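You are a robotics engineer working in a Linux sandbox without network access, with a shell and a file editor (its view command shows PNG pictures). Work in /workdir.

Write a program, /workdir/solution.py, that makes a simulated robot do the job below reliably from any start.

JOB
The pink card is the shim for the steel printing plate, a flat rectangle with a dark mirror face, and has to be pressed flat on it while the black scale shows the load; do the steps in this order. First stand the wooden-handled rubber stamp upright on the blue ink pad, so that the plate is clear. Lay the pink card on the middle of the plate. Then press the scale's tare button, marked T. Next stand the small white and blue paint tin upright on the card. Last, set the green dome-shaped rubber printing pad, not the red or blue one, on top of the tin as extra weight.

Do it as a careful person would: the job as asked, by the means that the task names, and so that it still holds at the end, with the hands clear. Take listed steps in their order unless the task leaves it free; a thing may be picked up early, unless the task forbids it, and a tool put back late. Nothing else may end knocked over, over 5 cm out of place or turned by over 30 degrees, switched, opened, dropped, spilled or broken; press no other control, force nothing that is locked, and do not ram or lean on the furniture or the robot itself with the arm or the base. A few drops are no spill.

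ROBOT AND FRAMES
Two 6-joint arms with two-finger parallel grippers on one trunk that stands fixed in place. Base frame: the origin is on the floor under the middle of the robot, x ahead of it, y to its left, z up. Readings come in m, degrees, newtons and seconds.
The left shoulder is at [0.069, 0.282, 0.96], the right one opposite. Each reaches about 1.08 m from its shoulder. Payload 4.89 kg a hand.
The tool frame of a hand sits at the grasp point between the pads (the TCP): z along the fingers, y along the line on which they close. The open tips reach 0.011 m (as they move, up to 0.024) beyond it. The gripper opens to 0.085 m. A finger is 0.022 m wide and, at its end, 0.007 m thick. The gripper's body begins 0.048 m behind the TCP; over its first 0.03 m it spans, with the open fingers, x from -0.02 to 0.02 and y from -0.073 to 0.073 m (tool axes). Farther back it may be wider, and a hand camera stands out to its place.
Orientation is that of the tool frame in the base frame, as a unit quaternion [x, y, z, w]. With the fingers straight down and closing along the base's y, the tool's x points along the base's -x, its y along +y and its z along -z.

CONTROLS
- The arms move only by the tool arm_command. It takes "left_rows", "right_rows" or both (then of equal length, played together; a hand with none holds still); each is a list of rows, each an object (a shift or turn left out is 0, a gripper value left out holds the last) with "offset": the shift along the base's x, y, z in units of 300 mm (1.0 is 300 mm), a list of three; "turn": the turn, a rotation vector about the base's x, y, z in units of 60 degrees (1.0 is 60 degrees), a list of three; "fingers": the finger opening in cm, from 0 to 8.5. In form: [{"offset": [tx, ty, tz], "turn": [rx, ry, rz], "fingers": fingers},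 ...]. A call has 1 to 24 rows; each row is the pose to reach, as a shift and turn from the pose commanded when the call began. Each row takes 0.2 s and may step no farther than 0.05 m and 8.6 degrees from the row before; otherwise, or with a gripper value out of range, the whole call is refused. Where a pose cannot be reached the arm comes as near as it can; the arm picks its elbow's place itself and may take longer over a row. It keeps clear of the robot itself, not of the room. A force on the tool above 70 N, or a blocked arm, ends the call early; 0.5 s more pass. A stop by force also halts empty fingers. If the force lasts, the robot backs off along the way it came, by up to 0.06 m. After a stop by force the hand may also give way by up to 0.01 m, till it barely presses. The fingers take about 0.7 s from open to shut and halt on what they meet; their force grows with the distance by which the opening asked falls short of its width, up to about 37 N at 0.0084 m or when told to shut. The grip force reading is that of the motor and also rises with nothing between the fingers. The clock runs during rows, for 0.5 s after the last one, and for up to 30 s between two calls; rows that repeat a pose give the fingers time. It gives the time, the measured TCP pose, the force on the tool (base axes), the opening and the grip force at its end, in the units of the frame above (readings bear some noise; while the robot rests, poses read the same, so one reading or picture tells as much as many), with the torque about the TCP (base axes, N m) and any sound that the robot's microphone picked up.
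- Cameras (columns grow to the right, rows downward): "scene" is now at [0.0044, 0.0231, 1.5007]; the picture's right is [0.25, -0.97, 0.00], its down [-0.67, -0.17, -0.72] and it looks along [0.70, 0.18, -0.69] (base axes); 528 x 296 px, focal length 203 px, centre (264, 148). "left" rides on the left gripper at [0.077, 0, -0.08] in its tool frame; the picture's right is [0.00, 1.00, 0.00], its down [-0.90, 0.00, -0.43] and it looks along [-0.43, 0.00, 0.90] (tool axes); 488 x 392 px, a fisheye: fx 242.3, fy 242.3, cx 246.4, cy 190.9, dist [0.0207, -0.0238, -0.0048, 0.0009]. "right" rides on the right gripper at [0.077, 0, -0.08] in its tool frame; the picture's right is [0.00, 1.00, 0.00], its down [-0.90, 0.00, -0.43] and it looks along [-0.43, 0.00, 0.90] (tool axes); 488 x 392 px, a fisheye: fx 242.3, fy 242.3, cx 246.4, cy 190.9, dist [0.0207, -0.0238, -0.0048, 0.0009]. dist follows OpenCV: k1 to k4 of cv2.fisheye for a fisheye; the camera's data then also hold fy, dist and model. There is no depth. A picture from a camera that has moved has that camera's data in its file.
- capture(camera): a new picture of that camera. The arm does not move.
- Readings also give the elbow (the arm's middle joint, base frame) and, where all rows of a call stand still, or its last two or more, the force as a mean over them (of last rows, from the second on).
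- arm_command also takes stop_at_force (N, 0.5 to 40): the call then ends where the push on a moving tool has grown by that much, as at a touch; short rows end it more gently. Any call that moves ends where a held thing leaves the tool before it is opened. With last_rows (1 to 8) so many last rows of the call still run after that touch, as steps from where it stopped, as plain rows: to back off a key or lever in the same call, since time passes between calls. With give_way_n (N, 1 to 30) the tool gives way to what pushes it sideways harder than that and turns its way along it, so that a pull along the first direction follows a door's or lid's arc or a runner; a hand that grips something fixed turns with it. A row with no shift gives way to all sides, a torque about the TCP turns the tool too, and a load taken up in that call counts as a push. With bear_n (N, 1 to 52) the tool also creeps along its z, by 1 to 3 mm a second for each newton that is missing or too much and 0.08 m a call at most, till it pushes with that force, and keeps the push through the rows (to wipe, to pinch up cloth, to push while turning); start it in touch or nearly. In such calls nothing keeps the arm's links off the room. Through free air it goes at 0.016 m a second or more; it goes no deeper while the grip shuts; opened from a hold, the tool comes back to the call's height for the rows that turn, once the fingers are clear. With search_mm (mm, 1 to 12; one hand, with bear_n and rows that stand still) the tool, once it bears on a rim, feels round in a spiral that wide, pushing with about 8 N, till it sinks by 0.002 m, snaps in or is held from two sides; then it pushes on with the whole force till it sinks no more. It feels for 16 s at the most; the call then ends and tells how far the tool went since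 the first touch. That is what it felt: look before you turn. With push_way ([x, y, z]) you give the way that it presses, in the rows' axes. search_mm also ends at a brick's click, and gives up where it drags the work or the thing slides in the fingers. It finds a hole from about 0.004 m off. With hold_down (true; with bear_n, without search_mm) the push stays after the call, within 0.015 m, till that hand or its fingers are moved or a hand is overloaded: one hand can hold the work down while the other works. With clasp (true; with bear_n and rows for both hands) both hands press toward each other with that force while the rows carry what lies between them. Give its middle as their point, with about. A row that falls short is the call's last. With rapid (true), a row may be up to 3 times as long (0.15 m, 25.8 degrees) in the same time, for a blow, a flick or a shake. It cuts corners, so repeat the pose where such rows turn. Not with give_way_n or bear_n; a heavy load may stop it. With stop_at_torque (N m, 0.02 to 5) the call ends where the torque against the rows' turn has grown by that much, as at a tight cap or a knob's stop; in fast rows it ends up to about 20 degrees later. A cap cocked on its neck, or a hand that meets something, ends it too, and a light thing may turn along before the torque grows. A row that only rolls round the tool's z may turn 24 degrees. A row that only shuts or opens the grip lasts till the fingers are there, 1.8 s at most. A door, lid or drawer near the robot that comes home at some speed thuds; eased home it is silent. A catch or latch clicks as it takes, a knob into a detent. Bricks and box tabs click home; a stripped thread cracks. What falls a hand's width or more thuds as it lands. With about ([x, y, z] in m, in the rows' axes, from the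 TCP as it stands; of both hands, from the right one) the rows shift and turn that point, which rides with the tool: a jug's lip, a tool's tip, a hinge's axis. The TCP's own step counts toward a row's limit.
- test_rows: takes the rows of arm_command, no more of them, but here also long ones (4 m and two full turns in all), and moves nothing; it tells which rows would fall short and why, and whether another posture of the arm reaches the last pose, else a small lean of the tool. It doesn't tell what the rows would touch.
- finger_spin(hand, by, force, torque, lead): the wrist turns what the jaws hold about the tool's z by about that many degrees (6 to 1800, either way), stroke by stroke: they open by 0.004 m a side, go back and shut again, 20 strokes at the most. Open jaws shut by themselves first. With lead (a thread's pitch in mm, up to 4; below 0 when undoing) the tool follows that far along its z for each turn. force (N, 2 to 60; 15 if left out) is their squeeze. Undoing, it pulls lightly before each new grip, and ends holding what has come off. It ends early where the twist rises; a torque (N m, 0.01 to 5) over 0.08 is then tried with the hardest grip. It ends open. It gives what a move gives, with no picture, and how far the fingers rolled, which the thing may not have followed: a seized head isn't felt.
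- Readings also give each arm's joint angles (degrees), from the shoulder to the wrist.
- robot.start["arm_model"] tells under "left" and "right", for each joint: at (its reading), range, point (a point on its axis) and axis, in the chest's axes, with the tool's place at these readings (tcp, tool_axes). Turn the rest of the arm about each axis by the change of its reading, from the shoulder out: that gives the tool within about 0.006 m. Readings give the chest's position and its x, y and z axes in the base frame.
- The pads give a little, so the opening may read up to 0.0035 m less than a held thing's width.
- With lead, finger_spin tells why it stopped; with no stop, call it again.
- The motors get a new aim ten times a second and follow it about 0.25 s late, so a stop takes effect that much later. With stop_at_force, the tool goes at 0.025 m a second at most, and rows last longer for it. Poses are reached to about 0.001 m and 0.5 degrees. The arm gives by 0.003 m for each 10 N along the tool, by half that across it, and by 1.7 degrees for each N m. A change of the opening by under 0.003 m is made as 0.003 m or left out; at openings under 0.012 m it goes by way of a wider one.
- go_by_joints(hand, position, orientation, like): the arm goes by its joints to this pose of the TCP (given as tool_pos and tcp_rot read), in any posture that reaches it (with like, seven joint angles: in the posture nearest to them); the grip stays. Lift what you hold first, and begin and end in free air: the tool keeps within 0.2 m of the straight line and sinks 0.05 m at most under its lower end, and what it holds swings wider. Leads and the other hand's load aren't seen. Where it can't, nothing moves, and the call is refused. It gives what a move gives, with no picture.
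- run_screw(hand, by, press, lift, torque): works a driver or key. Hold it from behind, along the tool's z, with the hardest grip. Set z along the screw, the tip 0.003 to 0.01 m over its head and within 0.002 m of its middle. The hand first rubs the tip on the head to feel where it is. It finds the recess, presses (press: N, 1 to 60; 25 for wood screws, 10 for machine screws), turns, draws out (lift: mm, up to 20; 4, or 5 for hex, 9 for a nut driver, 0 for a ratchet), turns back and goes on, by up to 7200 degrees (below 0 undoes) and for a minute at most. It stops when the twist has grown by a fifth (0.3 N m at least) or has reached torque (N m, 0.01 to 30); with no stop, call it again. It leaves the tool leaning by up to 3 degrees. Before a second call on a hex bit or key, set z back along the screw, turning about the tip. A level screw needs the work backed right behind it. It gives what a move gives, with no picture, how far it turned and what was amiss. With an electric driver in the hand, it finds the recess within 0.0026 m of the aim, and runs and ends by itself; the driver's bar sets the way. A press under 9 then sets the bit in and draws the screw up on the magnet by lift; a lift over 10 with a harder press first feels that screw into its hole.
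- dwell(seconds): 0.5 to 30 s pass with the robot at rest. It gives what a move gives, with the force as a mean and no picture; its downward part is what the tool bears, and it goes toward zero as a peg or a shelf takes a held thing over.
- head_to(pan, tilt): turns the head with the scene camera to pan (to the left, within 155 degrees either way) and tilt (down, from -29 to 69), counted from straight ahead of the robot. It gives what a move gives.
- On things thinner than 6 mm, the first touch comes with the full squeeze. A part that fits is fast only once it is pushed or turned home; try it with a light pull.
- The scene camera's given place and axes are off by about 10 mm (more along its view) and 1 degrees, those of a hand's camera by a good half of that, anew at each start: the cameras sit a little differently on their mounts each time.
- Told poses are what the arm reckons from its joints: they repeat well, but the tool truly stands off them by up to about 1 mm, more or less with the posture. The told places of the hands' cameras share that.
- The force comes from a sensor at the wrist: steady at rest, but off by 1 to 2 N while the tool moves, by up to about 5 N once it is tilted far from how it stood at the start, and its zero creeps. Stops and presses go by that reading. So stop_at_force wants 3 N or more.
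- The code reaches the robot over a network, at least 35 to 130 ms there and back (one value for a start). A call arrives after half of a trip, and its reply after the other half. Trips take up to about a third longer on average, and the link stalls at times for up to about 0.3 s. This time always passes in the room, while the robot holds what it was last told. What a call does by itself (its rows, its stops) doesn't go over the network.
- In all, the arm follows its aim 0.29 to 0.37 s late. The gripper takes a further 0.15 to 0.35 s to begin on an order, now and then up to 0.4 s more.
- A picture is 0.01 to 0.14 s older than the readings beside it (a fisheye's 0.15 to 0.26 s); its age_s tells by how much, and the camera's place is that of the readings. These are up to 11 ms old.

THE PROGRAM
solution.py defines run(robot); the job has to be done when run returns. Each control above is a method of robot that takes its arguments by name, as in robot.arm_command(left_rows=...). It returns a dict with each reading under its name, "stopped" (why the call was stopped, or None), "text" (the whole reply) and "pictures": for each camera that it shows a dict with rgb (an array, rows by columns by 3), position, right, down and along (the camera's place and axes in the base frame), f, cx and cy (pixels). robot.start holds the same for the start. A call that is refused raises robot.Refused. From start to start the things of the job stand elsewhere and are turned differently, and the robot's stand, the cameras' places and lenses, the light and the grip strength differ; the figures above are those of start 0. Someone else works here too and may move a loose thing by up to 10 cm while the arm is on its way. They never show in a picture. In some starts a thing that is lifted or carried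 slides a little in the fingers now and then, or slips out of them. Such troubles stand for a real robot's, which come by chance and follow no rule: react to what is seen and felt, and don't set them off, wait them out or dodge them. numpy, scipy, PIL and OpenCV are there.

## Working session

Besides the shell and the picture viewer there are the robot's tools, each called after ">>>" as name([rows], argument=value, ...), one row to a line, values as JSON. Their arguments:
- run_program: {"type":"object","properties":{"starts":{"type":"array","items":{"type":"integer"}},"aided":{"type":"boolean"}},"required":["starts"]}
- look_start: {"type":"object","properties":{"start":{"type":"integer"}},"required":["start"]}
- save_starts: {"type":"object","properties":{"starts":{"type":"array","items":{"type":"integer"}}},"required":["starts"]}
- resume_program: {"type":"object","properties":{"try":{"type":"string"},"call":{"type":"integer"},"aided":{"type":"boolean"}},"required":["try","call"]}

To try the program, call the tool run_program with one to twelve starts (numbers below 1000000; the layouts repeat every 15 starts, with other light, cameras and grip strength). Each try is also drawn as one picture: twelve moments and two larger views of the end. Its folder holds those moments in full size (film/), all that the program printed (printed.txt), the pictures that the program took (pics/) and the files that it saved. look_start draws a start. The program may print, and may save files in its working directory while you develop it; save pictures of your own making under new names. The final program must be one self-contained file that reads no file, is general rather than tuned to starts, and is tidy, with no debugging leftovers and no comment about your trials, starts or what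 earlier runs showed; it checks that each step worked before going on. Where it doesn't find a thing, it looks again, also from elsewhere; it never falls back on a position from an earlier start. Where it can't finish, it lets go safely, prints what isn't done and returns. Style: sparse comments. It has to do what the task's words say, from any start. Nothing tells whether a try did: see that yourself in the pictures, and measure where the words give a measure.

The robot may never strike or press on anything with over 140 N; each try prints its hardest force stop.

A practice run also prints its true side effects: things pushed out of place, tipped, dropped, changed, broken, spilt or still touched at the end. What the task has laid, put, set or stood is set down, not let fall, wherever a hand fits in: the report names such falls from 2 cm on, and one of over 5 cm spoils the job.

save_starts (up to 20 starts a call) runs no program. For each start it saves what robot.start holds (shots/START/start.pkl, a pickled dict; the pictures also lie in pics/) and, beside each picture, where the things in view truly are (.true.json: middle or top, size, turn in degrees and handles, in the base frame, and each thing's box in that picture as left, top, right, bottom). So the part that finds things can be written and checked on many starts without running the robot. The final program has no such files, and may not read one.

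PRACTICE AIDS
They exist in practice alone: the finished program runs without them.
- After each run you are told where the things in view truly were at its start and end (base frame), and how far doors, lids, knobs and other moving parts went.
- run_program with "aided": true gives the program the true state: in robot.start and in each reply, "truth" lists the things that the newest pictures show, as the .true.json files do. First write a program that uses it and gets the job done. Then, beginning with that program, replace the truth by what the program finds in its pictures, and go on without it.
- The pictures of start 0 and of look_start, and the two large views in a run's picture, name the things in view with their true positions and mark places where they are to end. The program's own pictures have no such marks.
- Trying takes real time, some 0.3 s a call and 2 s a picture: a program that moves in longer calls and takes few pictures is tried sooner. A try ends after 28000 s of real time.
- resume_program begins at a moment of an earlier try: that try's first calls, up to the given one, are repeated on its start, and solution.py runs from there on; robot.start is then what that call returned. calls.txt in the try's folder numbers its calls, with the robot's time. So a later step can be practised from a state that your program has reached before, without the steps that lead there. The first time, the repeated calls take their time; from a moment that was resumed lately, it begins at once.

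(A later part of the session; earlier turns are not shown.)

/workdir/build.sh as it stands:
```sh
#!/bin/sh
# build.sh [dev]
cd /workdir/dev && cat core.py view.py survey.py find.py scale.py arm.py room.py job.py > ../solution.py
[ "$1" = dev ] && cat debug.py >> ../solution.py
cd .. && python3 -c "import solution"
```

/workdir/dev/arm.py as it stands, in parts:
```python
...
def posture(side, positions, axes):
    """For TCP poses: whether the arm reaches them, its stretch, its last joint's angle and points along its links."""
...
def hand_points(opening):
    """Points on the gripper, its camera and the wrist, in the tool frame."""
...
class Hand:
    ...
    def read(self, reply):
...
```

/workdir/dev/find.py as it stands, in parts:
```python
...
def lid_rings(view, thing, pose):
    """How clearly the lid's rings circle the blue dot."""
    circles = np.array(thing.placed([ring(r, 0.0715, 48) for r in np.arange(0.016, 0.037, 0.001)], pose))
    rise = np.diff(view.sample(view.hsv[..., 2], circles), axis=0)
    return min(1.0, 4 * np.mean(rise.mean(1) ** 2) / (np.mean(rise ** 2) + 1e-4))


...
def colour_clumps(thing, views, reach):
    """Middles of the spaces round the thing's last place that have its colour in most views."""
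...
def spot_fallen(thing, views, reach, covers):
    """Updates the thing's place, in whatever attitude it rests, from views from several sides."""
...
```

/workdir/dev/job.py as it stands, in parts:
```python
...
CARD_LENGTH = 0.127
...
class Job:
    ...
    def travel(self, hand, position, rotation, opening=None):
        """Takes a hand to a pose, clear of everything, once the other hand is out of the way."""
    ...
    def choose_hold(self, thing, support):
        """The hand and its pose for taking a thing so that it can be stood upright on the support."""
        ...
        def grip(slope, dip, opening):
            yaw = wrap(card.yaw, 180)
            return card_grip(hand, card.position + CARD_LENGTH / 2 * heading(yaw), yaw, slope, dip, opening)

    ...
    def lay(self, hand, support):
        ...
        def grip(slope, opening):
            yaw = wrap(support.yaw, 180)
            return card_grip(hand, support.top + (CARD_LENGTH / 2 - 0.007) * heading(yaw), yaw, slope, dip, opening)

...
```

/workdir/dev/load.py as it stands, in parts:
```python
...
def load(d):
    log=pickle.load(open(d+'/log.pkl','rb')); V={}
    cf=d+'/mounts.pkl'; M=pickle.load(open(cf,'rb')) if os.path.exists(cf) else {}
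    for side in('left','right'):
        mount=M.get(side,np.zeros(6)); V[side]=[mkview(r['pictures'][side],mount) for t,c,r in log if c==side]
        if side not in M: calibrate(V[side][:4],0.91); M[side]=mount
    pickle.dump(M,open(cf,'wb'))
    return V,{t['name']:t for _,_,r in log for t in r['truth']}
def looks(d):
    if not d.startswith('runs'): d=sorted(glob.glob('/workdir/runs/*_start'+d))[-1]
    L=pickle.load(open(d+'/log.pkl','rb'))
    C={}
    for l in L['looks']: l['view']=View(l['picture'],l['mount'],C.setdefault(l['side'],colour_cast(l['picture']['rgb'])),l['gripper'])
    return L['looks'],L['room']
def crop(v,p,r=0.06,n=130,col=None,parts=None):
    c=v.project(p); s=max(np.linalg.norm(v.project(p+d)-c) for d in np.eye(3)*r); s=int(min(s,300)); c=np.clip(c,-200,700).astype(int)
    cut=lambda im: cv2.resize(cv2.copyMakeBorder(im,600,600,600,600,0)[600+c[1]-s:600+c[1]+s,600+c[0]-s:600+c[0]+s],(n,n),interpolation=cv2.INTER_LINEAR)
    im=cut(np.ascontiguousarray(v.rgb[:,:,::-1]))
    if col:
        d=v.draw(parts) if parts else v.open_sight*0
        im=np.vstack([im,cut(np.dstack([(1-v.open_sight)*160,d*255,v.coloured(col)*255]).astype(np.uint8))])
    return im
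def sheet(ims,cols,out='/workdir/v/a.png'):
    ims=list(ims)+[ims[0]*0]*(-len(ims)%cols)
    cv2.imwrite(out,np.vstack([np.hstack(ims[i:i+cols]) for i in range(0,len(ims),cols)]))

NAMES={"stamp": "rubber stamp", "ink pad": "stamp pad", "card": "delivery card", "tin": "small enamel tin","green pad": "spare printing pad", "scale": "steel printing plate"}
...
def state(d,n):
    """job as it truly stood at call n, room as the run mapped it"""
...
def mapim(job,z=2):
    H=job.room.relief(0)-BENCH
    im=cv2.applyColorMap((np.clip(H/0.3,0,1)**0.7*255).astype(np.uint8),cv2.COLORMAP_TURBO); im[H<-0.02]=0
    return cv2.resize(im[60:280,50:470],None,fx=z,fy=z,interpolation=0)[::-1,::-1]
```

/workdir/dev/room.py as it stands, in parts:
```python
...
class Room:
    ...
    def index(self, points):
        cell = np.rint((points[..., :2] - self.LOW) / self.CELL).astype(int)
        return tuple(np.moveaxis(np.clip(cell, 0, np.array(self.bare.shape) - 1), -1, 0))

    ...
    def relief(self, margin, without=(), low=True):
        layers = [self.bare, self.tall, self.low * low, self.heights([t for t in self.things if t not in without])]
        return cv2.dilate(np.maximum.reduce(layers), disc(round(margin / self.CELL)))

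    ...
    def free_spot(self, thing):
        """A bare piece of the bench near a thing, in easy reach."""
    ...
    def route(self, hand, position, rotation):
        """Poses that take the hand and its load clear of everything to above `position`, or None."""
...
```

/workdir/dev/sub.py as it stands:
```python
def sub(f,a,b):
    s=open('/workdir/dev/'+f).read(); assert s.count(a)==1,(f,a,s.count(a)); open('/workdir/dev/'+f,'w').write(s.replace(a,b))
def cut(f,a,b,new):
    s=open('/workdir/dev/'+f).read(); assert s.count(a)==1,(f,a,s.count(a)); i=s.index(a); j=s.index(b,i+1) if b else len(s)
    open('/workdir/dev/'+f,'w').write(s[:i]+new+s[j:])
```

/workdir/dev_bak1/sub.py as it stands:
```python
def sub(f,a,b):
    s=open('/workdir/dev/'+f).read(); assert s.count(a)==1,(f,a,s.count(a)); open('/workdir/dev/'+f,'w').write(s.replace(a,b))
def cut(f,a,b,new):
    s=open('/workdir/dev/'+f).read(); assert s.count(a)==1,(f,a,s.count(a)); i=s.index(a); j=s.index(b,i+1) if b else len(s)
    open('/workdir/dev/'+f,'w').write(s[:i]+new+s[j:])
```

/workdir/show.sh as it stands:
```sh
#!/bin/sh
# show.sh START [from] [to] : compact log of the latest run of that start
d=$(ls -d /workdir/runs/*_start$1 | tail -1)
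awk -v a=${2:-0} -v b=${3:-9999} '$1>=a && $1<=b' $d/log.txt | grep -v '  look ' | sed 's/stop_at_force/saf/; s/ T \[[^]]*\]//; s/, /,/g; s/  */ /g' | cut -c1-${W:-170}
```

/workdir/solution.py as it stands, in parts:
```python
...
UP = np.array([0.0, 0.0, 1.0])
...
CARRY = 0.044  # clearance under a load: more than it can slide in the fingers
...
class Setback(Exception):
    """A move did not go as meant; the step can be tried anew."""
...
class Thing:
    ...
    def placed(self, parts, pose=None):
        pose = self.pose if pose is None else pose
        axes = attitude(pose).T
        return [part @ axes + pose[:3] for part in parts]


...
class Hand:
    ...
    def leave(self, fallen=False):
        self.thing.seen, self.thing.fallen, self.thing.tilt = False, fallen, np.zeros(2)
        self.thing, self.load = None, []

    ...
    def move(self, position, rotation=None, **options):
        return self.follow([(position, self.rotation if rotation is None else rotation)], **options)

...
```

```bash
cd /workdir; for s in 90 93 94; do echo == $s; W=150 ./show.sh $s | grep -A12 -B3 "RAISED in put" | grep -v "cmd .* {} .*[0-9] $" | head -14 | cut -c1-150; done; echo == 98;  W=130 ./show.sh 98 | grep -v " cmd " | grep -v "SEE .* True" | cut -c1-100 | tr '\n' ';'
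```

```text
== 90
143 255.8 PUT left card
144 257.9 cmd left 2 {} [0.5494,0.3913,1.0004] F [-0.5,-0.2,0.8] op 0.0623 0.1 STOP stopped in row 2 (left hand): the held thing left the tool; the co
144 257.9 RAISED in put Setback('the tin slipped out')
144 257.9 RAISED in stand Setback('the tin slipped out')
144 257.9 LET_GO
145 258.9 FIND tin
159 280.2 SEE tin True [0.5481 0.3918 0.91 ] 0.0 err [-0.9 0.8] 0.0 true [0.549 0.391 0.946] tilt 0 0.1s
159 280.2 SEE_FALLEN tin True [0.5481 0.3918 0.91 ] 0.0 err [-0.9 0.8] 0.0 true [0.549 0.391 0.946] tilt 0 3.2s
== 93
131 237.6 PUT left card
132 239.2 cmd left 2 {} [0.6763,0.4075,1.0003] F [-0.2,-0.8,2.6] op 0.0628 0.2 STOP stopped in row 2 (left hand): the held thing left the tool; the co
132 239.2 RAISED in put Setback('the tin slipped out')
132 239.2 RAISED in stand Setback('the tin slipped out')
132 239.2 LET_GO
133 240.3 FIND tin
== 94
143 256.8 PUT left card
144 258.7 cmd left 2 {} [0.4579,0.4483,1.0004] F [-0.7,-1.0,3.0] op 0.062 0.2 STOP stopped in row 2 (left hand): the held thing left the tool; the com
144 258.7 RAISED in put Setback('the tin slipped out')
144 258.7 RAISED in stand Setback('the tin slipped out')
144 258.7 LET_GO
145 259.5 cmd left 2 {} [0.4577,0.4481,1.0163] F [-1.3,-0.1,0.8] op 0.062 0.1 STOP stopped in row 1 (left hand): the held thing left the tool; the com
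145 259.5 FIND tin
159 281.8 SEE tin True [0.4541 0.4507 0.91 ] 0.0 err [-0.9 0.7] 0.0 true [0.455 0.45 0.946] tilt 0 0.1s
159 281.8 SEE_FALLEN tin True [0.4541 0.4507 0.91 ] 0.0 err [-0.9 0.7] 0.0 true [0.455 0.45 0.946] tilt 0 2.3s
== 98
 0 0.0 SURVEY ; 44 54.3 SEE tin False None 0.0 0.7s; 44 54.3 SURVEY ; 90 139.7 STAND stamp ink pad; 90 139.7 FIND ink pad; 94 152.1 PICK stamp ink pad;104 168.8 PUT right ink pad;109 177.9 HELD stamp true-TCP [ 0. -0. -0.024] tilt 1;113 186.1 FIND stamp;115 187.2 LAY_CARD;115 187.2 SLIDE ;127 212.7 FIND card;129 213.8 LAY_CARD;129 213.8 SLIDE ;140 234.4 FIND card;142 235.5 LAY_CARD;142 235.5 PINCH left;155 266.9 LAY left scale;160 276.2 HELD card true-TCP [ 0.043 -0.001 -0.051] tilt 50;166 290.7 FIND card;168 291.7 FIND scale;170 292.9 TARE;180 312.0 STAND tin card;180 312.0 PICK tin card;191 330.9 PUT left card;196 341.9 HELD tin true-TCP [-0.001 -0. -0.009] tilt 0;200 349.7 FIND tin;202 350.8 STAND green pad tin;202 350.8 PICK green pad tin;211 365.2 PUT left tin;215 373.4 HELD green pad true-TCP [ 0. -0. -0.003] tilt 0;215 373.4 SEE tin False [0.6248 0.0315 0.9395] 0.0 err [-0.2 0.5] 0.0 true [0.625 0.031 0.976] tilt ;218 376.4 HELD green pad true-TCP [ 0. -0. -0.004] tilt 0;223 386.2 FIND green pad;225 387.2 FIND stamp;
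```

```bash
cd /workdir && for s in 90 91 92 93 94 95 96 97; do echo -n "$s: "; W=150 ./show.sh $s | grep -B1 "PUT left card" | grep cmd | cut -d' ' -f1,2,7-20 | tr '\n' '|'; echo; done; python3 - <<'E'
exec(open('/workdir/dev/load.py').read())
L,R=looks('98'); V=[l['view'] for l in L[:14]]
p=np.array([0.825,0.398,0.98])
sheet([crop(v,p,0.09,150,'blue') for v in V[:7]]+[crop(l['view'],p,0.09,150,'blue') for l in L[14:21]],7)
E
```

```text
90: 143 255.8 [0.5494,0.3912,0.955] F [0.1,-1.0,1.9] op 0.0741 22.7 |168 298.0 [0.548,0.3916,0.9553] F [0.5,-0.8,0.6] op 0.0735 22.9 |
91: 150 270.5 [0.6566,0.2342,0.955] F [-0.7,-0.3,1.2] op 0.0735 27.4 |
92: 142 257.1 [0.4993,0.4914,0.9556] F [-0.2,0.4,1.0] op 0.0735 31.1 |
93: 131 237.6 [0.6764,0.4082,0.9549] F [0.8,-0.2,0.7] op 0.0741 24.8 |159 283.6 [0.6751,0.408,0.9551] F [0.4,0.0,0.6] op 0.0741 24.8 |
94: 143 256.8 [0.4581,0.4484,0.9552] F [-0.9,-0.2,1.9] op 0.0732 43.4 |168 298.8 [0.4535,0.4504,0.9548] F [-1.1,0.2,1.0] op 0.0732 44.3 |
95: 130 236.8 [0.6402,0.4642,0.9557] F [-0.1,0.0,1.3] op 0.074 37.8 |
96: 129 224.0 [0.6189,0.4116,0.9546] F [-0.5,0.0,0.4] op 0.0739 33.0 |
97: 141 255.1 [0.6006,0.4261,0.9558] F [-0.1,-0.2,1.4] op 0.0732 40.5 |
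```

View /workdir/v/a.png

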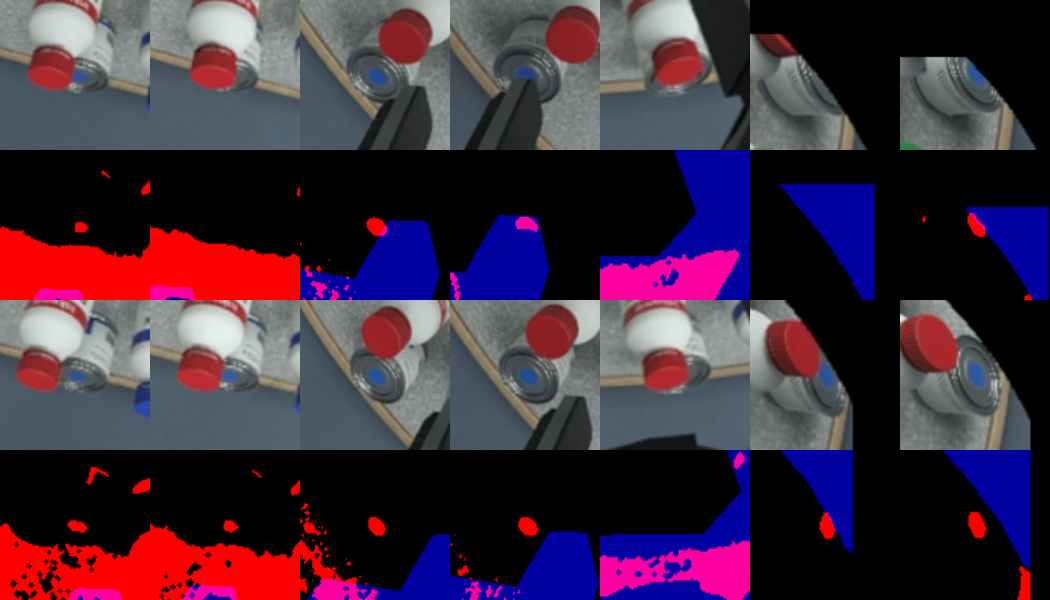

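```bash
cd /workdir && python3 - <<'E'
exec(open('dev/sub.py').read())
sub('job.py','(CARD_LENGTH / 2 - 0.007)','(CARD_LENGTH / 2 - 0.01)')
E
cat > dev/mischief.py <<'E'


# ---------------- practice harness: lets held things fall once, to exercise the recovery
_DROPPED = set()
_WHAT = {"stamp": 55, "green pad": 80, "tin": 0}
_over = Job.over
def _over2(self, hand, support):
    thing = hand.thing
    if thing.name in _WHAT and thing.name not in _DROPPED:
        _DROPPED.add(thing.name)
        rng = np.random.default_rng(int(1e5 * abs(self.scale.position[1])))
        hand.move(hand.position + 0.035 * UP)
        rot = hand.rotation
        if thing.name == "tin":
            place = self.scale.placed([np.array([0.03 * rng.normal(), 0.085 + 0.015 * rng.normal(), 0.0])])[0] - rot.apply(hand.foot)
            self.travel(hand, place + CARRY * UP, rot); hand.move(place + 0.01 * UP)
        else:
            a = _WHAT[thing.name] * (0.8 if thing.name == "green pad" else 0.7)
            axis = rot.apply([0, 1, 0]); rot = Rot.from_rotvec(-a * axis, degrees=True) * rot
            hand.move(hand.position, rot)
        hand.grip(0.085); hand.leave(fallen=True); hand.move(hand.position + 0.06 * UP)
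        raise Setback("MISCHIEF " + thing.name)
    return _over(self, hand, support)
Job.over = _over2
E
./build.sh dev && cat dev/mischief.py >> solution.py && python3 -c "import solution"
```

```text
(no output)
```

>>> run_program(starts=[6,9,11,13,14], aided=true)

```text
start 6: the program ran to its end; ended at 505 s after 293 calls; force stops 0; side effects: none; picture: runs/015_start6/film.png
truly, at the start (base frame, m): rubber stamp middle [0.6, 0.11, 0.977], turned 90.0 degrees; stamp pad top [0.58, -0.062, 0.924], turned -86.0 degrees; delivery card middle [0.412, -0.192, 0.911], turned 17.0 degrees; steel printing plate middle [0.6, 0.11, 0.933], turned 90.0 degrees; ink scale tare button middle [0.492, 0.055, 0.929], slid to -0.0 (shut 0.0, open 0.002); small enamel tin middle [0.621, 0.411, 0.946], turned -75.0 degrees; spare printing pad middle [0.398, 0.514, 0.938], turned 159.0 degrees; ink pad middle [0.616, -0.059, 0.918], turned -86.0 degrees; ink scale middle [0.578, 0.11, 0.919], turned -90.0 degrees; red ink cap middle [0.778, 0.36, 1.033], turned -82.0 degrees; blue ink cap middle [0.778, 0.47, 1.033], turned -90.0 degrees; thinner cap middle [0.788, 0.25, 1.033], turned -96.0 degrees; red ink bottle middle [0.778, 0.36, 0.974], turned -82.0 degrees
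truly, at the end (base frame, m): rubber stamp middle [0.579, -0.061, 0.963], turned 91.0 degrees; stamp pad top [0.58, -0.062, 0.924], turned -86.0 degrees; delivery card middle [0.599, 0.109, 0.939], turned 0.0 degrees; steel printing plate middle [0.6, 0.11, 0.933], turned 90.0 degrees; ink scale tare button middle [0.492, 0.055, 0.929], slid to -0.0 (shut 0.0, open 0.002); small enamel tin middle [0.602, 0.11, 0.976], turned -72.0 degrees; spare printing pad middle [0.601, 0.111, 1.04], turned 152.0 degrees; printed orange-grip toothbrush middle [0.528, -0.47, 0.923], turned -178.0 degrees; printed pink-grip toothbrush middle [0.528, -0.43, 0.923], turned 180.0 degrees; steel curing tray middle [0.528, -0.43, 0.918], turned 90.0 degrees; printed green-grip toothbrush middle [0.528, -0.39, 0.923], turned 178.0 degrees; microfibre cloth middle [0.579, -0.811, 0.913], its own corners [[0.444, -0.673, 0.913], [0.44, -0.937, 0.913], [0.707, -0.944, 0.913], [0.71, -0.681, 0.914]], 100% lying open; white mixing cup middle [0.72, 0.78, 0.95], turned 90.0 degrees; solvent spray trigger middle [0.808, -0.493, 1.135], turned to -0.0 degrees (shut 0.0, open 20.0); glass cleaner trigger middle [0.828, -0.643, 1.135], turned to -0.0 degrees (shut 0.0, open 20.0); blue ink cap middle [0.778, 0.47, 1.033], turned -90.0 degrees
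truly, parts that move: ink scale tare button slides from 0 (shut) to 2 (open) mm: -0 at the start, -0 to 1.4 on the way, -0 at the end; solvent spray trigger turns from 0 (shut) to 20 (open) degrees: -0 at the start, -0 to -0 on the way, -0 at the end; glass cleaner trigger turns from 0 (shut) to 20 (open) degrees: -0 at the start, -0 to -0 on the way, -0 at the end; top ink bench drawer slides from 0 (shut) to 475 (open) mm: 0 at the start, 0 to 0 on the way, 0 at the end; second ink bench drawer slides from 0 (shut) to 475 (open) mm: 0 at the start, 0 to 0 on the way, 0 at the end
MISCHIEF stamp
MISCHIEF tin
MISCHIEF green pad
calls 293, looks 66, clock 505, real 864

start 9: the program ran to its end; ended at 155 s after 76 calls; force stops 0; side effects: stamp tipped; stamp was dropped, not set down; rubber stamp was let fall 6 cm into its place; picture: runs/015_start9/film.png
truly, at the start (base frame, m): rubber stamp middle [0.55, 0.073, 0.977], turned 90.0 degrees; stamp pad top [0.67, -0.208, 0.924], turned -94.0 degrees; delivery card middle [0.366, -0.124, 0.911], turned -49.0 degrees; steel printing plate middle [0.55, 0.073, 0.933], turned 90.0 degrees; ink scale tare button middle [0.442, 0.018, 0.929], slid to -0.0 (shut 0.0, open 0.002); small enamel tin middle [0.604, 0.369, 0.946], turned 147.0 degrees; spare printing pad middle [0.361, 0.237, 0.938], turned -163.0 degrees; thinner cap middle [0.738, 0.25, 1.033], turned -96.0 degrees; red ink cap middle [0.728, 0.36, 1.033], turned -82.0 degrees; printed green-grip toothbrush middle [0.478, -0.427, 0.923], turned 178.0 degrees; solvent spray trigger middle [0.758, -0.493, 1.135], turned to -0.0 degrees (shut 0.0, open 20.0); printed pink-grip toothbrush middle [0.478, -0.467, 0.923], turned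 180.0 degrees; ink pad middle [0.706, -0.211, 0.918], turned -94.0 degrees; blue ink cap middle [0.728, 0.47, 1.033], turned -90.0 degrees; steel curing tray middle [0.478, -0.467, 0.918], turned 90.0 degrees; thinner bottle middle [0.738, 0.25, 0.974], turned -96.0 degrees
truly, at the end (base frame, m): rubber stamp middle [0.596, 0.07, 0.954], turned 61.0 degrees; stamp pad top [0.67, -0.208, 0.924], turned -94.0 degrees; delivery card middle [0.366, -0.124, 0.911], turned -49.0 degrees; steel printing plate middle [0.55, 0.073, 0.933], turned 90.0 degrees; ink scale tare button middle [0.442, 0.018, 0.929], slid to -0.0 (shut 0.0, open 0.002); small enamel tin middle [0.604, 0.369, 0.946], turned 147.0 degrees; spare printing pad middle [0.361, 0.237, 0.938], turned -163.0 degrees; printed orange-grip toothbrush middle [0.478, -0.507, 0.923], turned -178.0 degrees; printed pink-grip toothbrush middle [0.478, -0.467, 0.923], turned 180.0 degrees; steel curing tray middle [0.478, -0.467, 0.918], turned 90.0 degrees; printed green-grip toothbrush middle [0.478, -0.427, 0.923], turned 178.0 degrees; microfibre cloth middle [0.529, -0.811, 0.913], its own corners [[0.394, -0.673, 0.913], [0.39, -0.937, 0.913], [0.657, -0.944, 0.913], [0.66, -0.681, 0.914]], 100% lying open; glass cleaner trigger middle [0.778, -0.643, 1.135], turned to -0.0 degrees (shut 0.0, open 20.0); solvent spray trigger middle [0.758, -0.493, 1.135], turned to -0.0 degrees (shut 0.0, open 20.0); blue ink cap middle [0.728, 0.47, 1.033], turned -90.0 degrees; white mixing cup middle [0.67, 0.78, 0.95], turned 90.0 degrees
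truly, parts that move: ink scale tare button slides from 0 (shut) to 2 (open) mm: -0 at the start, -0 to -0 on the way, -0 at the end; solvent spray trigger turns from 0 (shut) to 20 (open) degrees: -0 at the start, -0 to -0 on the way, -0 at the end; glass cleaner trigger turns from 0 (shut) to 20 (open) degrees: -0 at the start, -0 to -0 on the way, -0 at the end
MISCHIEF stamp
no room to take the stamp
no room to take the stamp
no room to take the stamp
no room to take the stamp
no room to take the stamp
no room to take the stamp
no room to take the stamp
no room to take the stamp
no room to take the stamp
no room to take the stamp
no room to take the stamp
no room to take the stamp
no room to take the stamp
no room to take the stamp
no room to take the stamp
no room to take the stamp
no room to take the stamp
no room to take the stamp
no room to take the stamp
no room to take the stamp
no room to take the stamp
no room to take the stamp
no room to take the stamp
no room to take the stamp
no room to take the stamp
no room to take the stamp
no room to take the stamp
no room to take the stamp
no room to take the stamp
no room to take the stamp
no room to take the stamp
no room to take the stamp
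no room to take the stamp
no room to take the stamp
no room to take the stamp
no room to take the stamp
no room to take the stamp
no room to take the stamp
no room to take the stamp
no room to take the stamp
no room to take the stamp
no room to take the stamp
no room to take the stamp
no room to take the stamp
no room to take the stamp
no room to take the stamp
no room to take the stamp
no room to take the stamp
no room to take the stamp
no room to take the stamp
no room to take the stamp
no room to take the stamp
no room to take the stamp
no room to take the stamp
no room to take the stamp
no room to take the stamp
no room to take the stamp
too many setbacks; not done: standing the stamp on the ink pad, laying the card on the plate, taring the scale, standing the tin on the card, setting the green pad on the tin
calls 76, looks 21, clock 154, real 349

start 11: the program ran to its end; ended at 165 s after 78 calls; force stops 0; side effects: stamp tipped; stamp was dropped, not set down; rubber stamp was let fall 6 cm into its place; picture: runs/015_start11/film.png
truly, at the start (base frame, m): rubber stamp middle [0.6, 0.129, 0.977], turned 90.0 degrees; stamp pad top [0.759, -0.126, 0.924], turned 66.0 degrees; delivery card middle [0.451, -0.237, 0.911], turned 147.0 degrees; steel printing plate middle [0.6, 0.129, 0.933], turned 90.0 degrees; ink scale tare button middle [0.492, 0.074, 0.929], slid to -0.0 (shut 0.0, open 0.002); small enamel tin middle [0.444, 0.468, 0.946], turned -23.0 degrees; spare printing pad middle [0.538, 0.515, 0.938], turned -172.0 degrees; blue ink cap middle [0.778, 0.47, 1.033], turned -90.0 degrees; red ink cap middle [0.778, 0.36, 1.033], turned -82.0 degrees; blue ink bottle middle [0.778, 0.47, 0.974], turned -90.0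 degrees; red ink bottle middle [0.778, 0.36, 0.974], turned -82.0 degrees; thinner cap middle [0.788, 0.25, 1.033], turned -96.0 degrees; thinner bottle middle [0.788, 0.25, 0.974], turned -96.0 degrees; spent sponge middle [0.828, 0.63, 0.926]; ink scale middle [0.578, 0.129, 0.919], turned -90.0 degrees; stirring stick middle [0.818, 0.13, 0.988], turned 90.0 degrees
truly, at the end (base frame, m): rubber stamp middle [0.659, 0.158, 0.953], turned 87.0 degrees; stamp pad top [0.759, -0.126, 0.924], turned 66.0 degrees; delivery card middle [0.451, -0.237, 0.911], turned 147.0 degrees; steel printing plate middle [0.6, 0.129, 0.933], turned 90.0 degrees; ink scale tare button middle [0.492, 0.074, 0.929], slid to -0.0 (shut 0.0, open 0.002); small enamel tin middle [0.444, 0.468, 0.946], turned -23.0 degrees; spare printing pad middle [0.538, 0.515, 0.938], turned -172.0 degrees; printed orange-grip toothbrush middle [0.528, -0.451, 0.923], turned -178.0 degrees; printed pink-grip toothbrush middle [0.528, -0.411, 0.923], turned 180.0 degrees; steel curing tray middle [0.528, -0.411, 0.918], turned 90.0 degrees; microfibre cloth middle [0.579, -0.811, 0.913], its own corners [[0.444, -0.673, 0.913], [0.44, -0.937, 0.913], [0.707, -0.944, 0.913], [0.71, -0.681, 0.914]], 100% lying open; printed green-grip toothbrush middle [0.528, -0.371, 0.923], turned 178.0 degrees; white mixing cup middle [0.72, 0.78, 0.95], turned 90.0 degrees; solvent spray trigger middle [0.808, -0.493, 1.135], turned to -0.0 degrees (shut 0.0, open 20.0); blue ink cap middle [0.778, 0.47, 1.033], turned -90.0 degrees; glass cleaner trigger middle [0.828, -0.643, 1.135], turned to -0.0 degrees (shut 0.0, open 20.0)
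truly, parts that move: ink scale tare button slides from 0 (shut) to 2 (open) mm: -0 at the start, -0 to -0 on the way, -0 at the end; solvent spray trigger turns from 0 (shut) to 20 (open) degrees: -0 at the start, -0 to -0 on the way, -0 at the end; glass cleaner trigger turns from 0 (shut) to 20 (open) degrees: -0 at the start, -0 to -0 on the way, -0 at the end; top ink bench drawer slides from 0 (shut) to 475 (open) mm: 0 at the start, 0 to 0 on the way, 0 at the end
MISCHIEF stamp
no room to take the stamp
no room to take the stamp
no room to take the stamp
no room to take the stamp
no room to take the stamp
no room to take the stamp
no room to take the stamp
no room to take the stamp
no room to take the stamp
no room to take the stamp
no room to take the stamp
no room to take the stamp
no room to take the stamp
no room to take the stamp
no room to take the stamp
no room to take the stamp
no room to take the stamp
no room to take the stamp
no room to take the stamp
no room to take the stamp
no room to take the stamp
no room to take the stamp
no room to take the stamp
no room to take the stamp
no room to take the stamp
no room to take the stamp
no room to take the stamp
no room to take the stamp
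no room to take the stamp
no room to take the stamp
no room to take the stamp
no room to take the stamp
no room to take the stamp
no room to take the stamp
no room to take the stamp
no room to take the stamp
no room to take the stamp
no room to take the stamp
no room to take the stamp
no room to take the stamp
no room to take the stamp
no room to take the stamp
no room to take the stamp
no room to take the stamp
no room to take the stamp
no room to take the stamp
no room to take the stamp
no room to take the stamp
no room to take the stamp
no room to take the stamp
no room to take the stamp
no room to take the stamp
no room to take the stamp
no room to take the stamp
no room to take the stamp
no room to take the stamp
no room to take the stamp
too many setbacks; not done: standing the stamp on the ink pad, laying the card on the plate, taring the scale, standing the tin on the card, setting the green pad on the tin
calls 78, looks 21, clock 165, real 369

start 13: the program ran to its end; ended at 469 s after 266 calls; force stops 0; side effects: none; picture: runs/015_start13/film.png
truly, at the start (base frame, m): rubber stamp middle [0.65, 0.138, 0.977], turned 90.0 degrees; stamp pad top [0.636, -0.104, 0.924], turned -137.0 degrees; delivery card middle [0.482, -0.059, 0.911], turned -19.0 degrees; steel printing plate middle [0.65, 0.138, 0.933], turned 90.0 degrees; ink scale tare button middle [0.542, 0.083, 0.929], slid to -0.0 (shut 0.0, open 0.002); small enamel tin middle [0.543, 0.523, 0.946], turned 114.0 degrees; spare printing pad middle [0.585, 0.343, 0.938], turned -86.0 degrees; blue ink cap middle [0.828, 0.47, 1.033], turned -90.0 degrees; red ink cap middle [0.828, 0.36, 1.033], turned -82.0 degrees; blue ink bottle middle [0.828, 0.47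, 0.974], turned -90.0 degrees; red ink bottle middle [0.828, 0.36, 0.974], turned -82.0 degrees; thinner cap middle [0.838, 0.25, 1.033], turned -96.0 degrees; white mixing cup middle [0.77, 0.78, 0.95], turned 90.0 degrees; spent sponge middle [0.878, 0.63, 0.926]; top ink bench drawer middle [0.654, 0.622, 0.778], slid to 0.0 (shut 0.0, open 0.475); thinner bottle middle [0.838, 0.25, 0.974], turned -96.0 degrees
truly, at the end (base frame, m): rubber stamp middle [0.636, -0.103, 0.963], turned 43.0 degrees; stamp pad top [0.636, -0.104, 0.924], turned -137.0 degrees; delivery card middle [0.65, 0.136, 0.939], turned 0.0 degrees; steel printing plate middle [0.65, 0.138, 0.933], turned 90.0 degrees; ink scale tare button middle [0.542, 0.083, 0.929], slid to -0.0 (shut 0.0, open 0.002); small enamel tin middle [0.675, 0.257, 0.955], turned 111.0 degrees; spare printing pad middle [0.585, 0.343, 0.938], turned -86.0 degrees; printed orange-grip toothbrush middle [0.578, -0.442, 0.923], turned -178.0 degrees; printed pink-grip toothbrush middle [0.578, -0.402, 0.923], turned -180.0 degrees; steel curing tray middle [0.578, -0.402, 0.918], turned 90.0 degrees; microfibre cloth middle [0.63, -0.811, 0.913], its own corners [[0.494, -0.673, 0.913], [0.49, -0.937, 0.913], [0.757, -0.944, 0.913], [0.761, -0.68, 0.914]], 100% lying open; printed green-grip toothbrush middle [0.578, -0.362, 0.923], turned 178.0 degrees; white mixing cup middle [0.77, 0.78, 0.95], turned 90.0 degrees
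truly, parts that move: ink scale tare button slides from 0 (shut) to 2 (open) mm: -0 at the start, -0 to 1.4 on the way, -0 at the end; top ink bench drawer slides from 0 (shut) to 475 (open) mm: 0 at the start, 0 to 0 on the way, 0 at the end; solvent spray trigger turns from 0 (shut) to 20 (open) degrees: -0 at the start, -0 to -0 on the way, -0 at the end; left ink bench cupboard door turns from 0 (shut) to 94 (open) degrees: 0 at the start, 0 to 0 on the way, 0 at the end; second ink bench drawer slides from 0 (shut) to 475 (open) mm: 0 at the start, 0 to 0 on the way, 0 at the end
MISCHIEF stamp
MISCHIEF tin
the tin is not to be seen; not done: standing the tin on the card, setting the green pad on the tin
calls 266, looks 69, clock 469, real 819

start 14: the program ran to its end; ended at 518 s after 275 calls; force stops 0; side effects: spare pad tipped; picture: runs/015_start14/film.png
truly, at the start (base frame, m): rubber stamp middle [0.6, 0.09, 0.977], turned 90.0 degrees; stamp pad top [0.714, -0.278, 0.924], turned -100.0 degrees; delivery card middle [0.549, -0.265, 0.911], turned 179.0 degrees; steel printing plate middle [0.6, 0.09, 0.933], turned 90.0 degrees; ink scale tare button middle [0.492, 0.035, 0.929], slid to -0.0 (shut 0.0, open 0.002); small enamel tin middle [0.672, 0.413, 0.946], turned 99.0 degrees; spare printing pad middle [0.405, 0.088, 0.938], turned 119.0 degrees; thinner cap middle [0.788, 0.25, 1.033], turned -96.0 degrees; red ink cap middle [0.778, 0.36, 1.033], turned -82.0 degrees; ink scale middle [0.578, 0.09, 0.919], turned -90.0 degrees; thinner bottle middle [0.788, 0.25, 0.974], turned -96.0 degrees; blue ink cap middle [0.778, 0.47, 1.033], turned -90.0 degrees; red ink bottle middle [0.778, 0.36, 0.974], turned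 -82.0 degrees; printed green-grip toothbrush middle [0.528, -0.41, 0.923], turned 178.0 degrees; stirring stick middle [0.818, 0.13, 0.988], turned 90.0 degrees; ink pad middle [0.75, -0.284, 0.918], turned -100.0 degrees
truly, at the end (base frame, m): rubber stamp middle [0.713, -0.278, 0.963], turned 81.0 degrees; stamp pad top [0.714, -0.278, 0.924], turned -100.0 degrees; delivery card middle [0.599, 0.09, 0.939], turned 180.0 degrees; steel printing plate middle [0.6, 0.09, 0.933], turned 90.0 degrees; ink scale tare button middle [0.492, 0.035, 0.929], slid to -0.0 (shut 0.0, open 0.002); small enamel tin middle [0.6, 0.089, 0.976], turned 99.0 degrees; spare printing pad middle [0.378, 0.094, 0.935], turned 47.0 degrees; printed orange-grip toothbrush middle [0.528, -0.49, 0.923], turned -178.0 degrees; printed pink-grip toothbrush middle [0.528, -0.45, 0.923], turned 180.0 degrees; steel curing tray middle [0.528, -0.45, 0.918], turned 90.0 degrees; printed green-grip toothbrush middle [0.528, -0.41, 0.923], turned 178.0 degrees; microfibre cloth middle [0.579, -0.811, 0.913], its own corners [[0.444, -0.673, 0.913], [0.44, -0.937, 0.913], [0.707, -0.944, 0.913], [0.71, -0.681, 0.914]], 100% lying open; white mixing cup middle [0.72, 0.78, 0.95], turned 90.0 degrees; solvent spray trigger middle [0.808, -0.493, 1.135], turned to -0.0 degrees (shut 0.0, open 20.0); blue ink cap middle [0.778, 0.47, 1.033], turned -90.0 degrees; glass cleaner trigger middle [0.828, -0.643, 1.135], turned to -0.0 degrees (shut 0.0, open 20.0)
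truly, parts that move: ink scale tare button slides from 0 (shut) to 2 (open) mm: -0 at the start, -0 to 1.4 on the way, -0 at the end; solvent spray trigger turns from 0 (shut) to 20 (open) degrees: -0 at the start, -0 to -0 on the way, -0 at the end; glass cleaner trigger turns from 0 (shut) to 20 (open) degrees: -0 at the start, -0 to -0 on the way, -0 at the end; top ink bench drawer slides from 0 (shut) to 475 (open) mm: 0 at the start, 0 to 0 on the way, 0 at the end
MISCHIEF stamp
the card has moved
MISCHIEF tin
MISCHIEF green pad
no room to take the green pad
no room to take the green pad
no room to take the green pad
no room to take the green pad
no room to take the green pad
no room to take the green pad
no room to take the green pad
no room to take the green pad
no room to take the green pad
no room to take the green pad
no room to take the green pad
no room to take the green pad
no room to take the green pad
no room to take the green pad
no room to take the green pad
no room to take the green pad
no room to take the green pad
no room to take the green pad
no room to take the green pad
no room to take the green pad
no room to take the green pad
no room to take the green pad
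no room to take the green pad
no room to take the green pad
no room to take the green pad
no room to take the green pad
no room to take the green pad
no room to take the green pad
no room to take the green pad
no room to take the green pad
no room to take the green pad
no room to take the green pad
no room to take the green pad
no room to take the green pad
no room to take the green pad
no room to take the green pad
no room to take the green pad
no room to take the green pad
no room to take the green pad
no room to take the green pad
no room to take the green pad
no room to take the green pad
no room to take the green pad
no room to take the green pad
too many setbacks; not done: setting the green pad on the tin
calls 275, looks 62, clock 518, real 883
```

```bash
cd /workdir; for s in 6 9 11 13 14; do echo == $s; W=150 ./show.sh $s | grep -E "SEE_FALLEN|SET_AS" | uniq -f2 | cut -c1-150 | head -8; done; python3 - <<'E'
exec(open('/workdir/dev/load.py').read())
ims=[]
for s,name,col,ns in (('9','stamp','wood',None),('11','stamp','wood',None),('13','tin','blue',1),('14','green pad','green',None)):
    L,R=looks(s)
    if ns: L=L[:-28]
    for l in L[-4:]:
        p=np.array([x for x in L if NAMES[name] in x['truth']][-1]['truth'][NAMES[name]]['centre']); ims.append(crop(l['view'],p,0.07,130,col)); print(s,l['n'],end=';')
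sheet(ims,8)
E
```

```text
== 6
 76 121.7 SEE_FALLEN stamp True [0.6167 0.1305 0.938 ] 266.0 err [-1.3 1.5] 1.0 true [0.618 0.129 0.977] tilt 0 11.3s
190 325.5 SEE_FALLEN tin True [0.6161 0.2256 0.9177] 0.0 [-14. -5.] err [4. 1.2] 0.0 true [0.609 0.233 0.955] tilt 16 3.2s
190 325.5 SET_ASIDE tin
218 375.6 SEE_FALLEN tin True [0.6156 0.2972 0.91 ] 0.0 err [-0.4 1.2] 0.0 true [0.616 0.296 0.946] tilt 0 3.5s
264 452.8 SEE_FALLEN green pad True [0.4353 0.5378 0.91 ] 0.0 err [0.3 1.8] 0.0 true [0.435 0.536 0.938] tilt 0 1.6s
== 9
 74 116.2 SEE_FALLEN stamp True [0.5617 0.0892 0.9518] 55.9 [44. 73.] err [-1.3 -0.8] -5.1 true [0.596 0.07 0.954] tilt 89 12.8s
 74 116.2 SET_ASIDE stamp
== 11
 76 128.1 SEE_FALLEN stamp True [0.6198 0.1617 0.9528] 81.6 [ 7. 89.] err [-0.6 0.6] -5.4 true [0.659 0.158 0.953] tilt 91 10.0s
 76 128.1 SET_ASIDE stamp
== 13
 76 122.2 SEE_FALLEN stamp True [0.6618 0.1599 0.938 ] 83.2 err [-0.2 -0.1] -2.8 true [0.662 0.16 0.977] tilt 0 13.0s
175 308.0 SEE_FALLEN tin False [0.6707 0.246 0.9483] 0.1 err [ -4.3 -11. ] 0.0 true [0.675 0.257 0.955] tilt 17 2.6s
219 373.6 SEE_FALLEN tin False [0.6707 0.246 0.9483] 0.1 err [ -4.3 -11. ] 0.0 true [0.675 0.257 0.955] tilt 17 4.5s
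264 451.8 SEE_FALLEN tin False [0.6707 0.246 0.9483] 0.1 err [ -4.3 -11. ] 0.0 true [0.675 0.257 0.955] tilt 17 3.0s
== 14
 74 121.0 SEE_FALLEN stamp True [0.6152 0.097 0.938 ] 82.0 err [-0.8 0. ] 1.0 true [0.616 0.097 0.977] tilt 0 13.7s
199 358.7 SEE_FALLEN tin True [0.583 0.2008 0.9186] 0.0 [-15. -6.] err [ 3.4 -0.2] 0.0 true [0.576 0.21 0.955] tilt 17 3.7s
199 358.7 SET_ASIDE tin
228 412.1 SEE_FALLEN tin True [0.6024 0.2739 0.91 ] 0.0 err [-0.6 -1.1] 0.0 true [0.603 0.275 0.946] tilt 0 3.3s
273 485.3 SEE_FALLEN green pad True [0.4006 0.0878 0.9492] 0.0 [ -31. -114.] err [-1.3 0.2] 0.0 true [0.378 0.094 0.935] tilt 122 1.9s
273 485.3 SET_ASIDE green pad
9 63;9 67;9 70;9 74;11 63;11 67;11 70;11 76;13 164;13 168;13 171;13 175;14 262;14 266;14 269;14 273;
```

View /workdir/v/a.png

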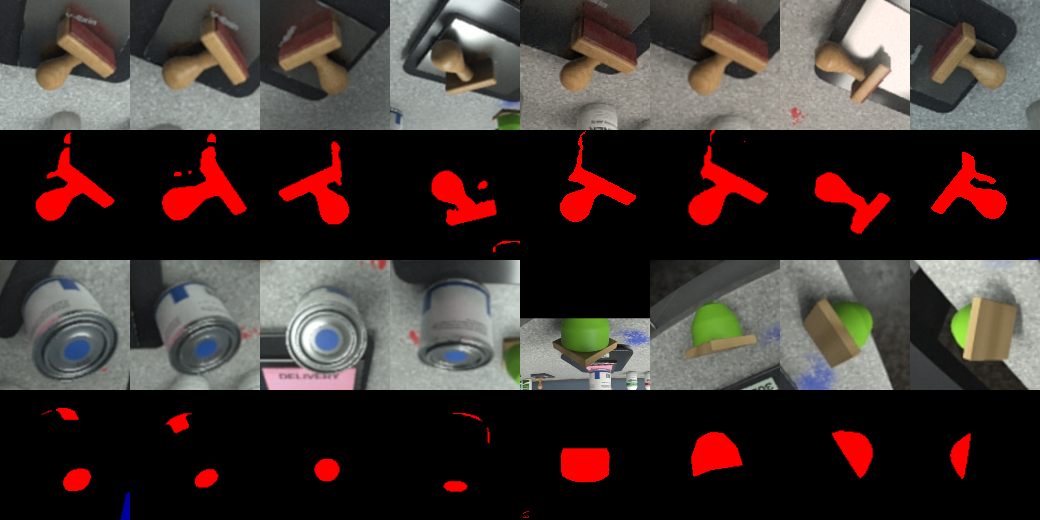

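```bash
cd /workdir && cat > /tmp/t.py <<'E'
exec(open('/workdir/dev/load.py').read())
for s,pose in (('9',[0.5617,0.0892,0.9518,55.9,44,73]),('11',[0.6198,0.1617,0.9528,81.6,7,89])):
    job,L=state(s,76); room=job.room; th=job.stamp; th.pose=np.array(pose)
    sp=room.free_spot(th); print(sp.position)
    e=room.ease
    def ease(hand,p,r,*a,**k):
        c=e(hand,p,r,*a,**k); print(hand.side,np.isfinite(c).reshape(9,-1).sum(1)); C.append(c); return c
    C=[]; room.ease=ease
    def tr(hand,p,r,o=None): print('travel',hand.side,p,r.apply(UP),room.route(hand,p,r) is not None)
    job.travel=tr
    try: print(job.choose_hold(th,sp))
    except Setback as x: print(x)
job,L=state('13',175); th=job.tin; V=[l['view'] for l in L if l['n'] in (164,168,171,175)]
th.position=np.array([0.6707,0.246,0.9483]); print(colour_clumps(th,V,0.18))
f=fit_outline
def fit_outline(*a,**k):
    r=f(*a,**k); print(a[2],r, [round(lid_rings(v,th,r[0]),2) for v in V]); return r
spot_fallen(th,V,0.18,[])
E
python3 /tmp/t.py
```

```text
[0.516 0.26  0.91 ]
left [0 0 0 0 0 0 0 0 0]
left [23 22 23 22 23 14 22 10 10]
right [0 0 0 0 0 0 0 0 0]
right [23 16 15 14 13  9  9  9  9]
no room to take the stamp
[0.62  0.316 0.91 ]
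left [0 0 0 0 0 0 0 0 0]
left [22 22 22 21 22 19 21 13 13]
right [0 0 0 0 0 0 0 0 0]
right [0 0 0 6 4 9 7 9 7]
no room to take the stamp
[array([0.8434, 0.1212, 1.0521]), array([0.8473, 0.2916, 1.0572]), array([0.5022, 0.1792, 0.9219])]
[  0.9147   0.1212   1.0584   0.      -0.     -95.    ] (array([  0.8856,   0.1254,   1.0681,   0.    , -11.9473, -89.5911]), 0.0) [np.float32(0.76), np.float32(0.41), np.float32(0.58), np.float32(0.15)]
[  0.9051   0.0856   1.0584   0.     -47.5    -82.2724] (array([  0.8756,   0.1062,   1.0675,   0.    , -28.3457, -82.1985]), 0.0) [np.float32(0.9), np.float32(0.14), np.float32(0.35), np.float32(0.1)]
[  0.8942   0.0919   1.0111   0.     -27.5    -47.6314] (array([  0.8657,   0.1132,   1.0385,   0.    , -23.0135, -60.4376]), 0.0) [np.float32(0.56), np.float32(0.32), np.float32(0.34), np.float32(0.15)]
[  0.902    0.1212   1.0111   0.      -0.     -55.    ] (array([  0.872 ,   0.1345,   1.0399,   0.    ,  -7.5379, -68.4221]), 0.0) [np.float32(0.25), np.float32(0.32), np.float32(0.23), np.float32(0.16)]
[  0.898    0.3209   1.0162   0.      27.5    -47.6314] (array([  0.9078,   0.307 ,   1.0216,   0.    ,  10.6153, -53.0753]), 0.0) [np.float32(0.02), np.float32(0.01), np.float32(0.2), np.float32(0.25)]
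[  0.9059   0.2916   1.0162   0.      -0.     -55.    ] (array([  0.9059,   0.2916,   1.0162,   0.    ,  -0.    , -55.    ]), 0.0) [np.float32(0.58), np.float32(0.02), np.float32(0.15), np.float32(0.27)]
[  0.9185   0.2916   1.0634   0.      -0.     -95.    ] (array([  0.9185,   0.2916,   1.0634,   0.    ,  -0.    , -95.    ]), 0.0) [np.float32(0.35), np.float32(0.04), np.float32(0.31), np.float32(0.32)]
[  0.909    0.3272   1.0634   0.      47.5    -82.2724] (array([  0.9047,   0.3268,   1.0547,   0.    ,  44.208 , -67.6914]), 0.0) [np.float32(0.03), np.float32(0.02), np.float32(0.24), np.float32(0.24)]
[  0.481    0.167    0.8547   0.     -10.      17.3205] (array([ 0.4824,  0.1722,  0.8646,  0.    , -5.0113, 22.1816]), 0.0) [np.float32(0.25), np.float32(0.27), np.float32(0.28), np.float32(0.11)]
[ 0.4778  0.1792  0.8547  0.      0.     20.    ] (array([ 0.4872,  0.1715,  0.8627,  0.    , -5.807 , 17.7527]), 0.0) [np.float32(0.25), np.float32(0.26), np.float32(0.29), np.float32(0.15)]
[  0.49     0.158    0.8547   0.     -17.3205  10.    ] (array([ 0.4878,  0.169 ,  0.8625,  0.    , -7.4648, 17.1393]), 0.0) [np.float32(0.26), np.float32(0.26), np.float32(0.28), np.float32(0.14)]
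[ 0.481   0.1914  0.8547  0.     10.     17.3205] (array([ 0.4865,  0.1745,  0.8626,  0.    , -4.1334, 18.3417]), 0.0) [np.float32(0.25), np.float32(0.28), np.float32(0.33), np.float32(0.17)]
```

```bash
cd /workdir && cat > /tmp/t.py <<'E'
exec(open('/workdir/dev/load.py').read())
job,L=state('9',76); room=job.room; th=job.stamp; th.pose=np.array([0.5617,0.0892,0.9518,55.9,44,73])
def ease(hand,p,r,opening,without):
    A=r.as_matrix(); ok=(np.abs(A[:,2,1])<0.1)&(A[:,2,2]<-0.55)
    for i in np.flatnonzero(ok):
        pts=p[i]+hand_points(opening)@A[i].T; rel=room.relief(0.004,without,False); d=rel[room.index(pts)]-pts[:,2]
        print(hand.side,p[i],A[i,:,2],posture(hand.side,p[i:i+1],A[i:i+1])[:3],d.max().round(4),hand_points(opening)[d.argmax()])
    raise SystemExit
room.ease=ease
job.choose_hold(th,room.free_spot(th))
E
python3 /tmp/t.py
```

```text
left [0.6146 0.0573 0.9617] [-0.5867  0.3536 -0.7286] (array([ True]), array([0.7839]), array([-5.5717])) 0.2596 [-0.019   0.0585 -0.0304]
left [0.6146 0.0573 0.9617] [-0.5867  0.3536 -0.7286] (array([False]), array([0.7839]), array([174.4283])) 0.2596 [ 0.019  -0.0585 -0.0304]
left [0.6146 0.0573 0.9628] [-0.4441  0.2677 -0.855 ] (array([ True]), array([0.7386]), array([-6.87])) 0.2514 [-0.019   0.0585 -0.0304]
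left [0.6146 0.0573 0.9628] [-0.4441  0.2677 -0.855 ] (array([False]), array([0.7386]), array([173.13])) 0.2514 [ 0.019  -0.0585 -0.0304]
```

```bash
cd /workdir && cat > /tmp/t.py <<'E'
exec(open('/workdir/dev/load.py').read())
ims=[]
for s in ('9','11','99','98'):
    job,L=state(s,44); ims.append(mapim(job,1).transpose(0,1,2)); print(job.room.tall.max(), [ (t.name,t.position) for t in job.things[:1]])
sheet(ims,2)
E
python3 /tmp/t.py
```

```text
1.2354358 [('scale', array([0.55 , 0.073, 0.938]))]
1.070328 [('scale', array([0.6  , 0.129, 0.938]))]
1.1900693 [('scale', array([0.55 , 0.073, 0.938]))]
1.1937709 [('scale', array([0.623, 0.03 , 0.938]))]
```

View /workdir/v/a.png

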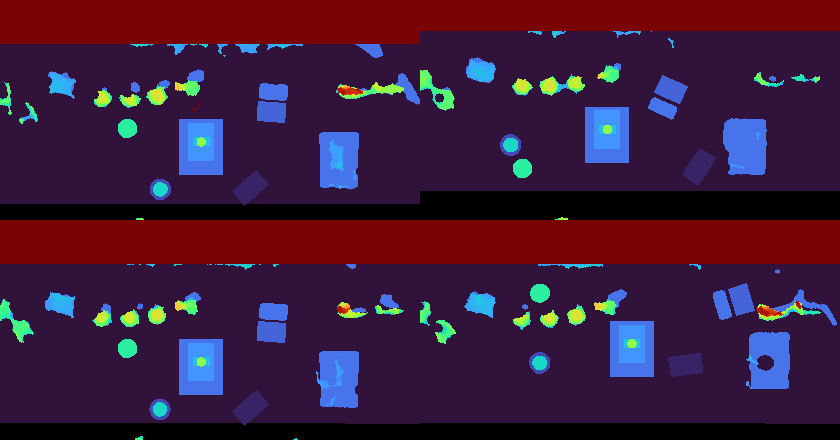

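```bash
cd /workdir && cat > /tmp/t.py <<'E'
exec(open('/workdir/dev/load.py').read())
job,L=state('11',76); room=job.room; th=job.stamp; th.pose=np.array([0.6198,0.1617,0.9528,81.6,7,89])
def ease(hand,p,r,opening,without):
    A=r.as_matrix(); ok=(np.abs(A[:,2,1])<0.1)&(A[:,2,2]<-0.55)
    for i in np.flatnonzero(ok):
        pts=p[i]+hand_points(opening)@A[i].T; rel=room.relief(0.004,without,False); d=rel[room.index(pts)]-pts[:,2]
        print(hand.side,p[i],A[i,:,2],posture(hand.side,p[i:i+1],A[i:i+1])[:3],d.max().round(4),hand_points(opening)[d.argmax()])
    raise SystemExit
room.ease=ease
job.choose_hold(th,room.free_spot(th))
E
python3 /tmp/t.py
```

```text
left [0.6816 0.1568 0.9615] [-0.7324  0.0576 -0.6785] (array([False]), array([0.8032]), array([3.748])) 0.0702 [-0.056   0.018  -0.1063]
left [0.6816 0.1568 0.9615] [-0.7324  0.0576 -0.6785] (array([False]), array([0.8032]), array([-176.252])) 0.1275 [ 0.102 -0.018 -0.072]
left [0.6816 0.1568 0.963 ] [-0.5757  0.0453 -0.8164] (array([ True]), array([0.761]), array([4.722])) 0.0272 [-0.056   0.018  -0.1288]
left [0.6816 0.1568 0.963 ] [-0.5757  0.0453 -0.8164] (array([False]), array([0.761]), array([-175.278])) 0.1024 [ 0.102 -0.018 -0.072]
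```

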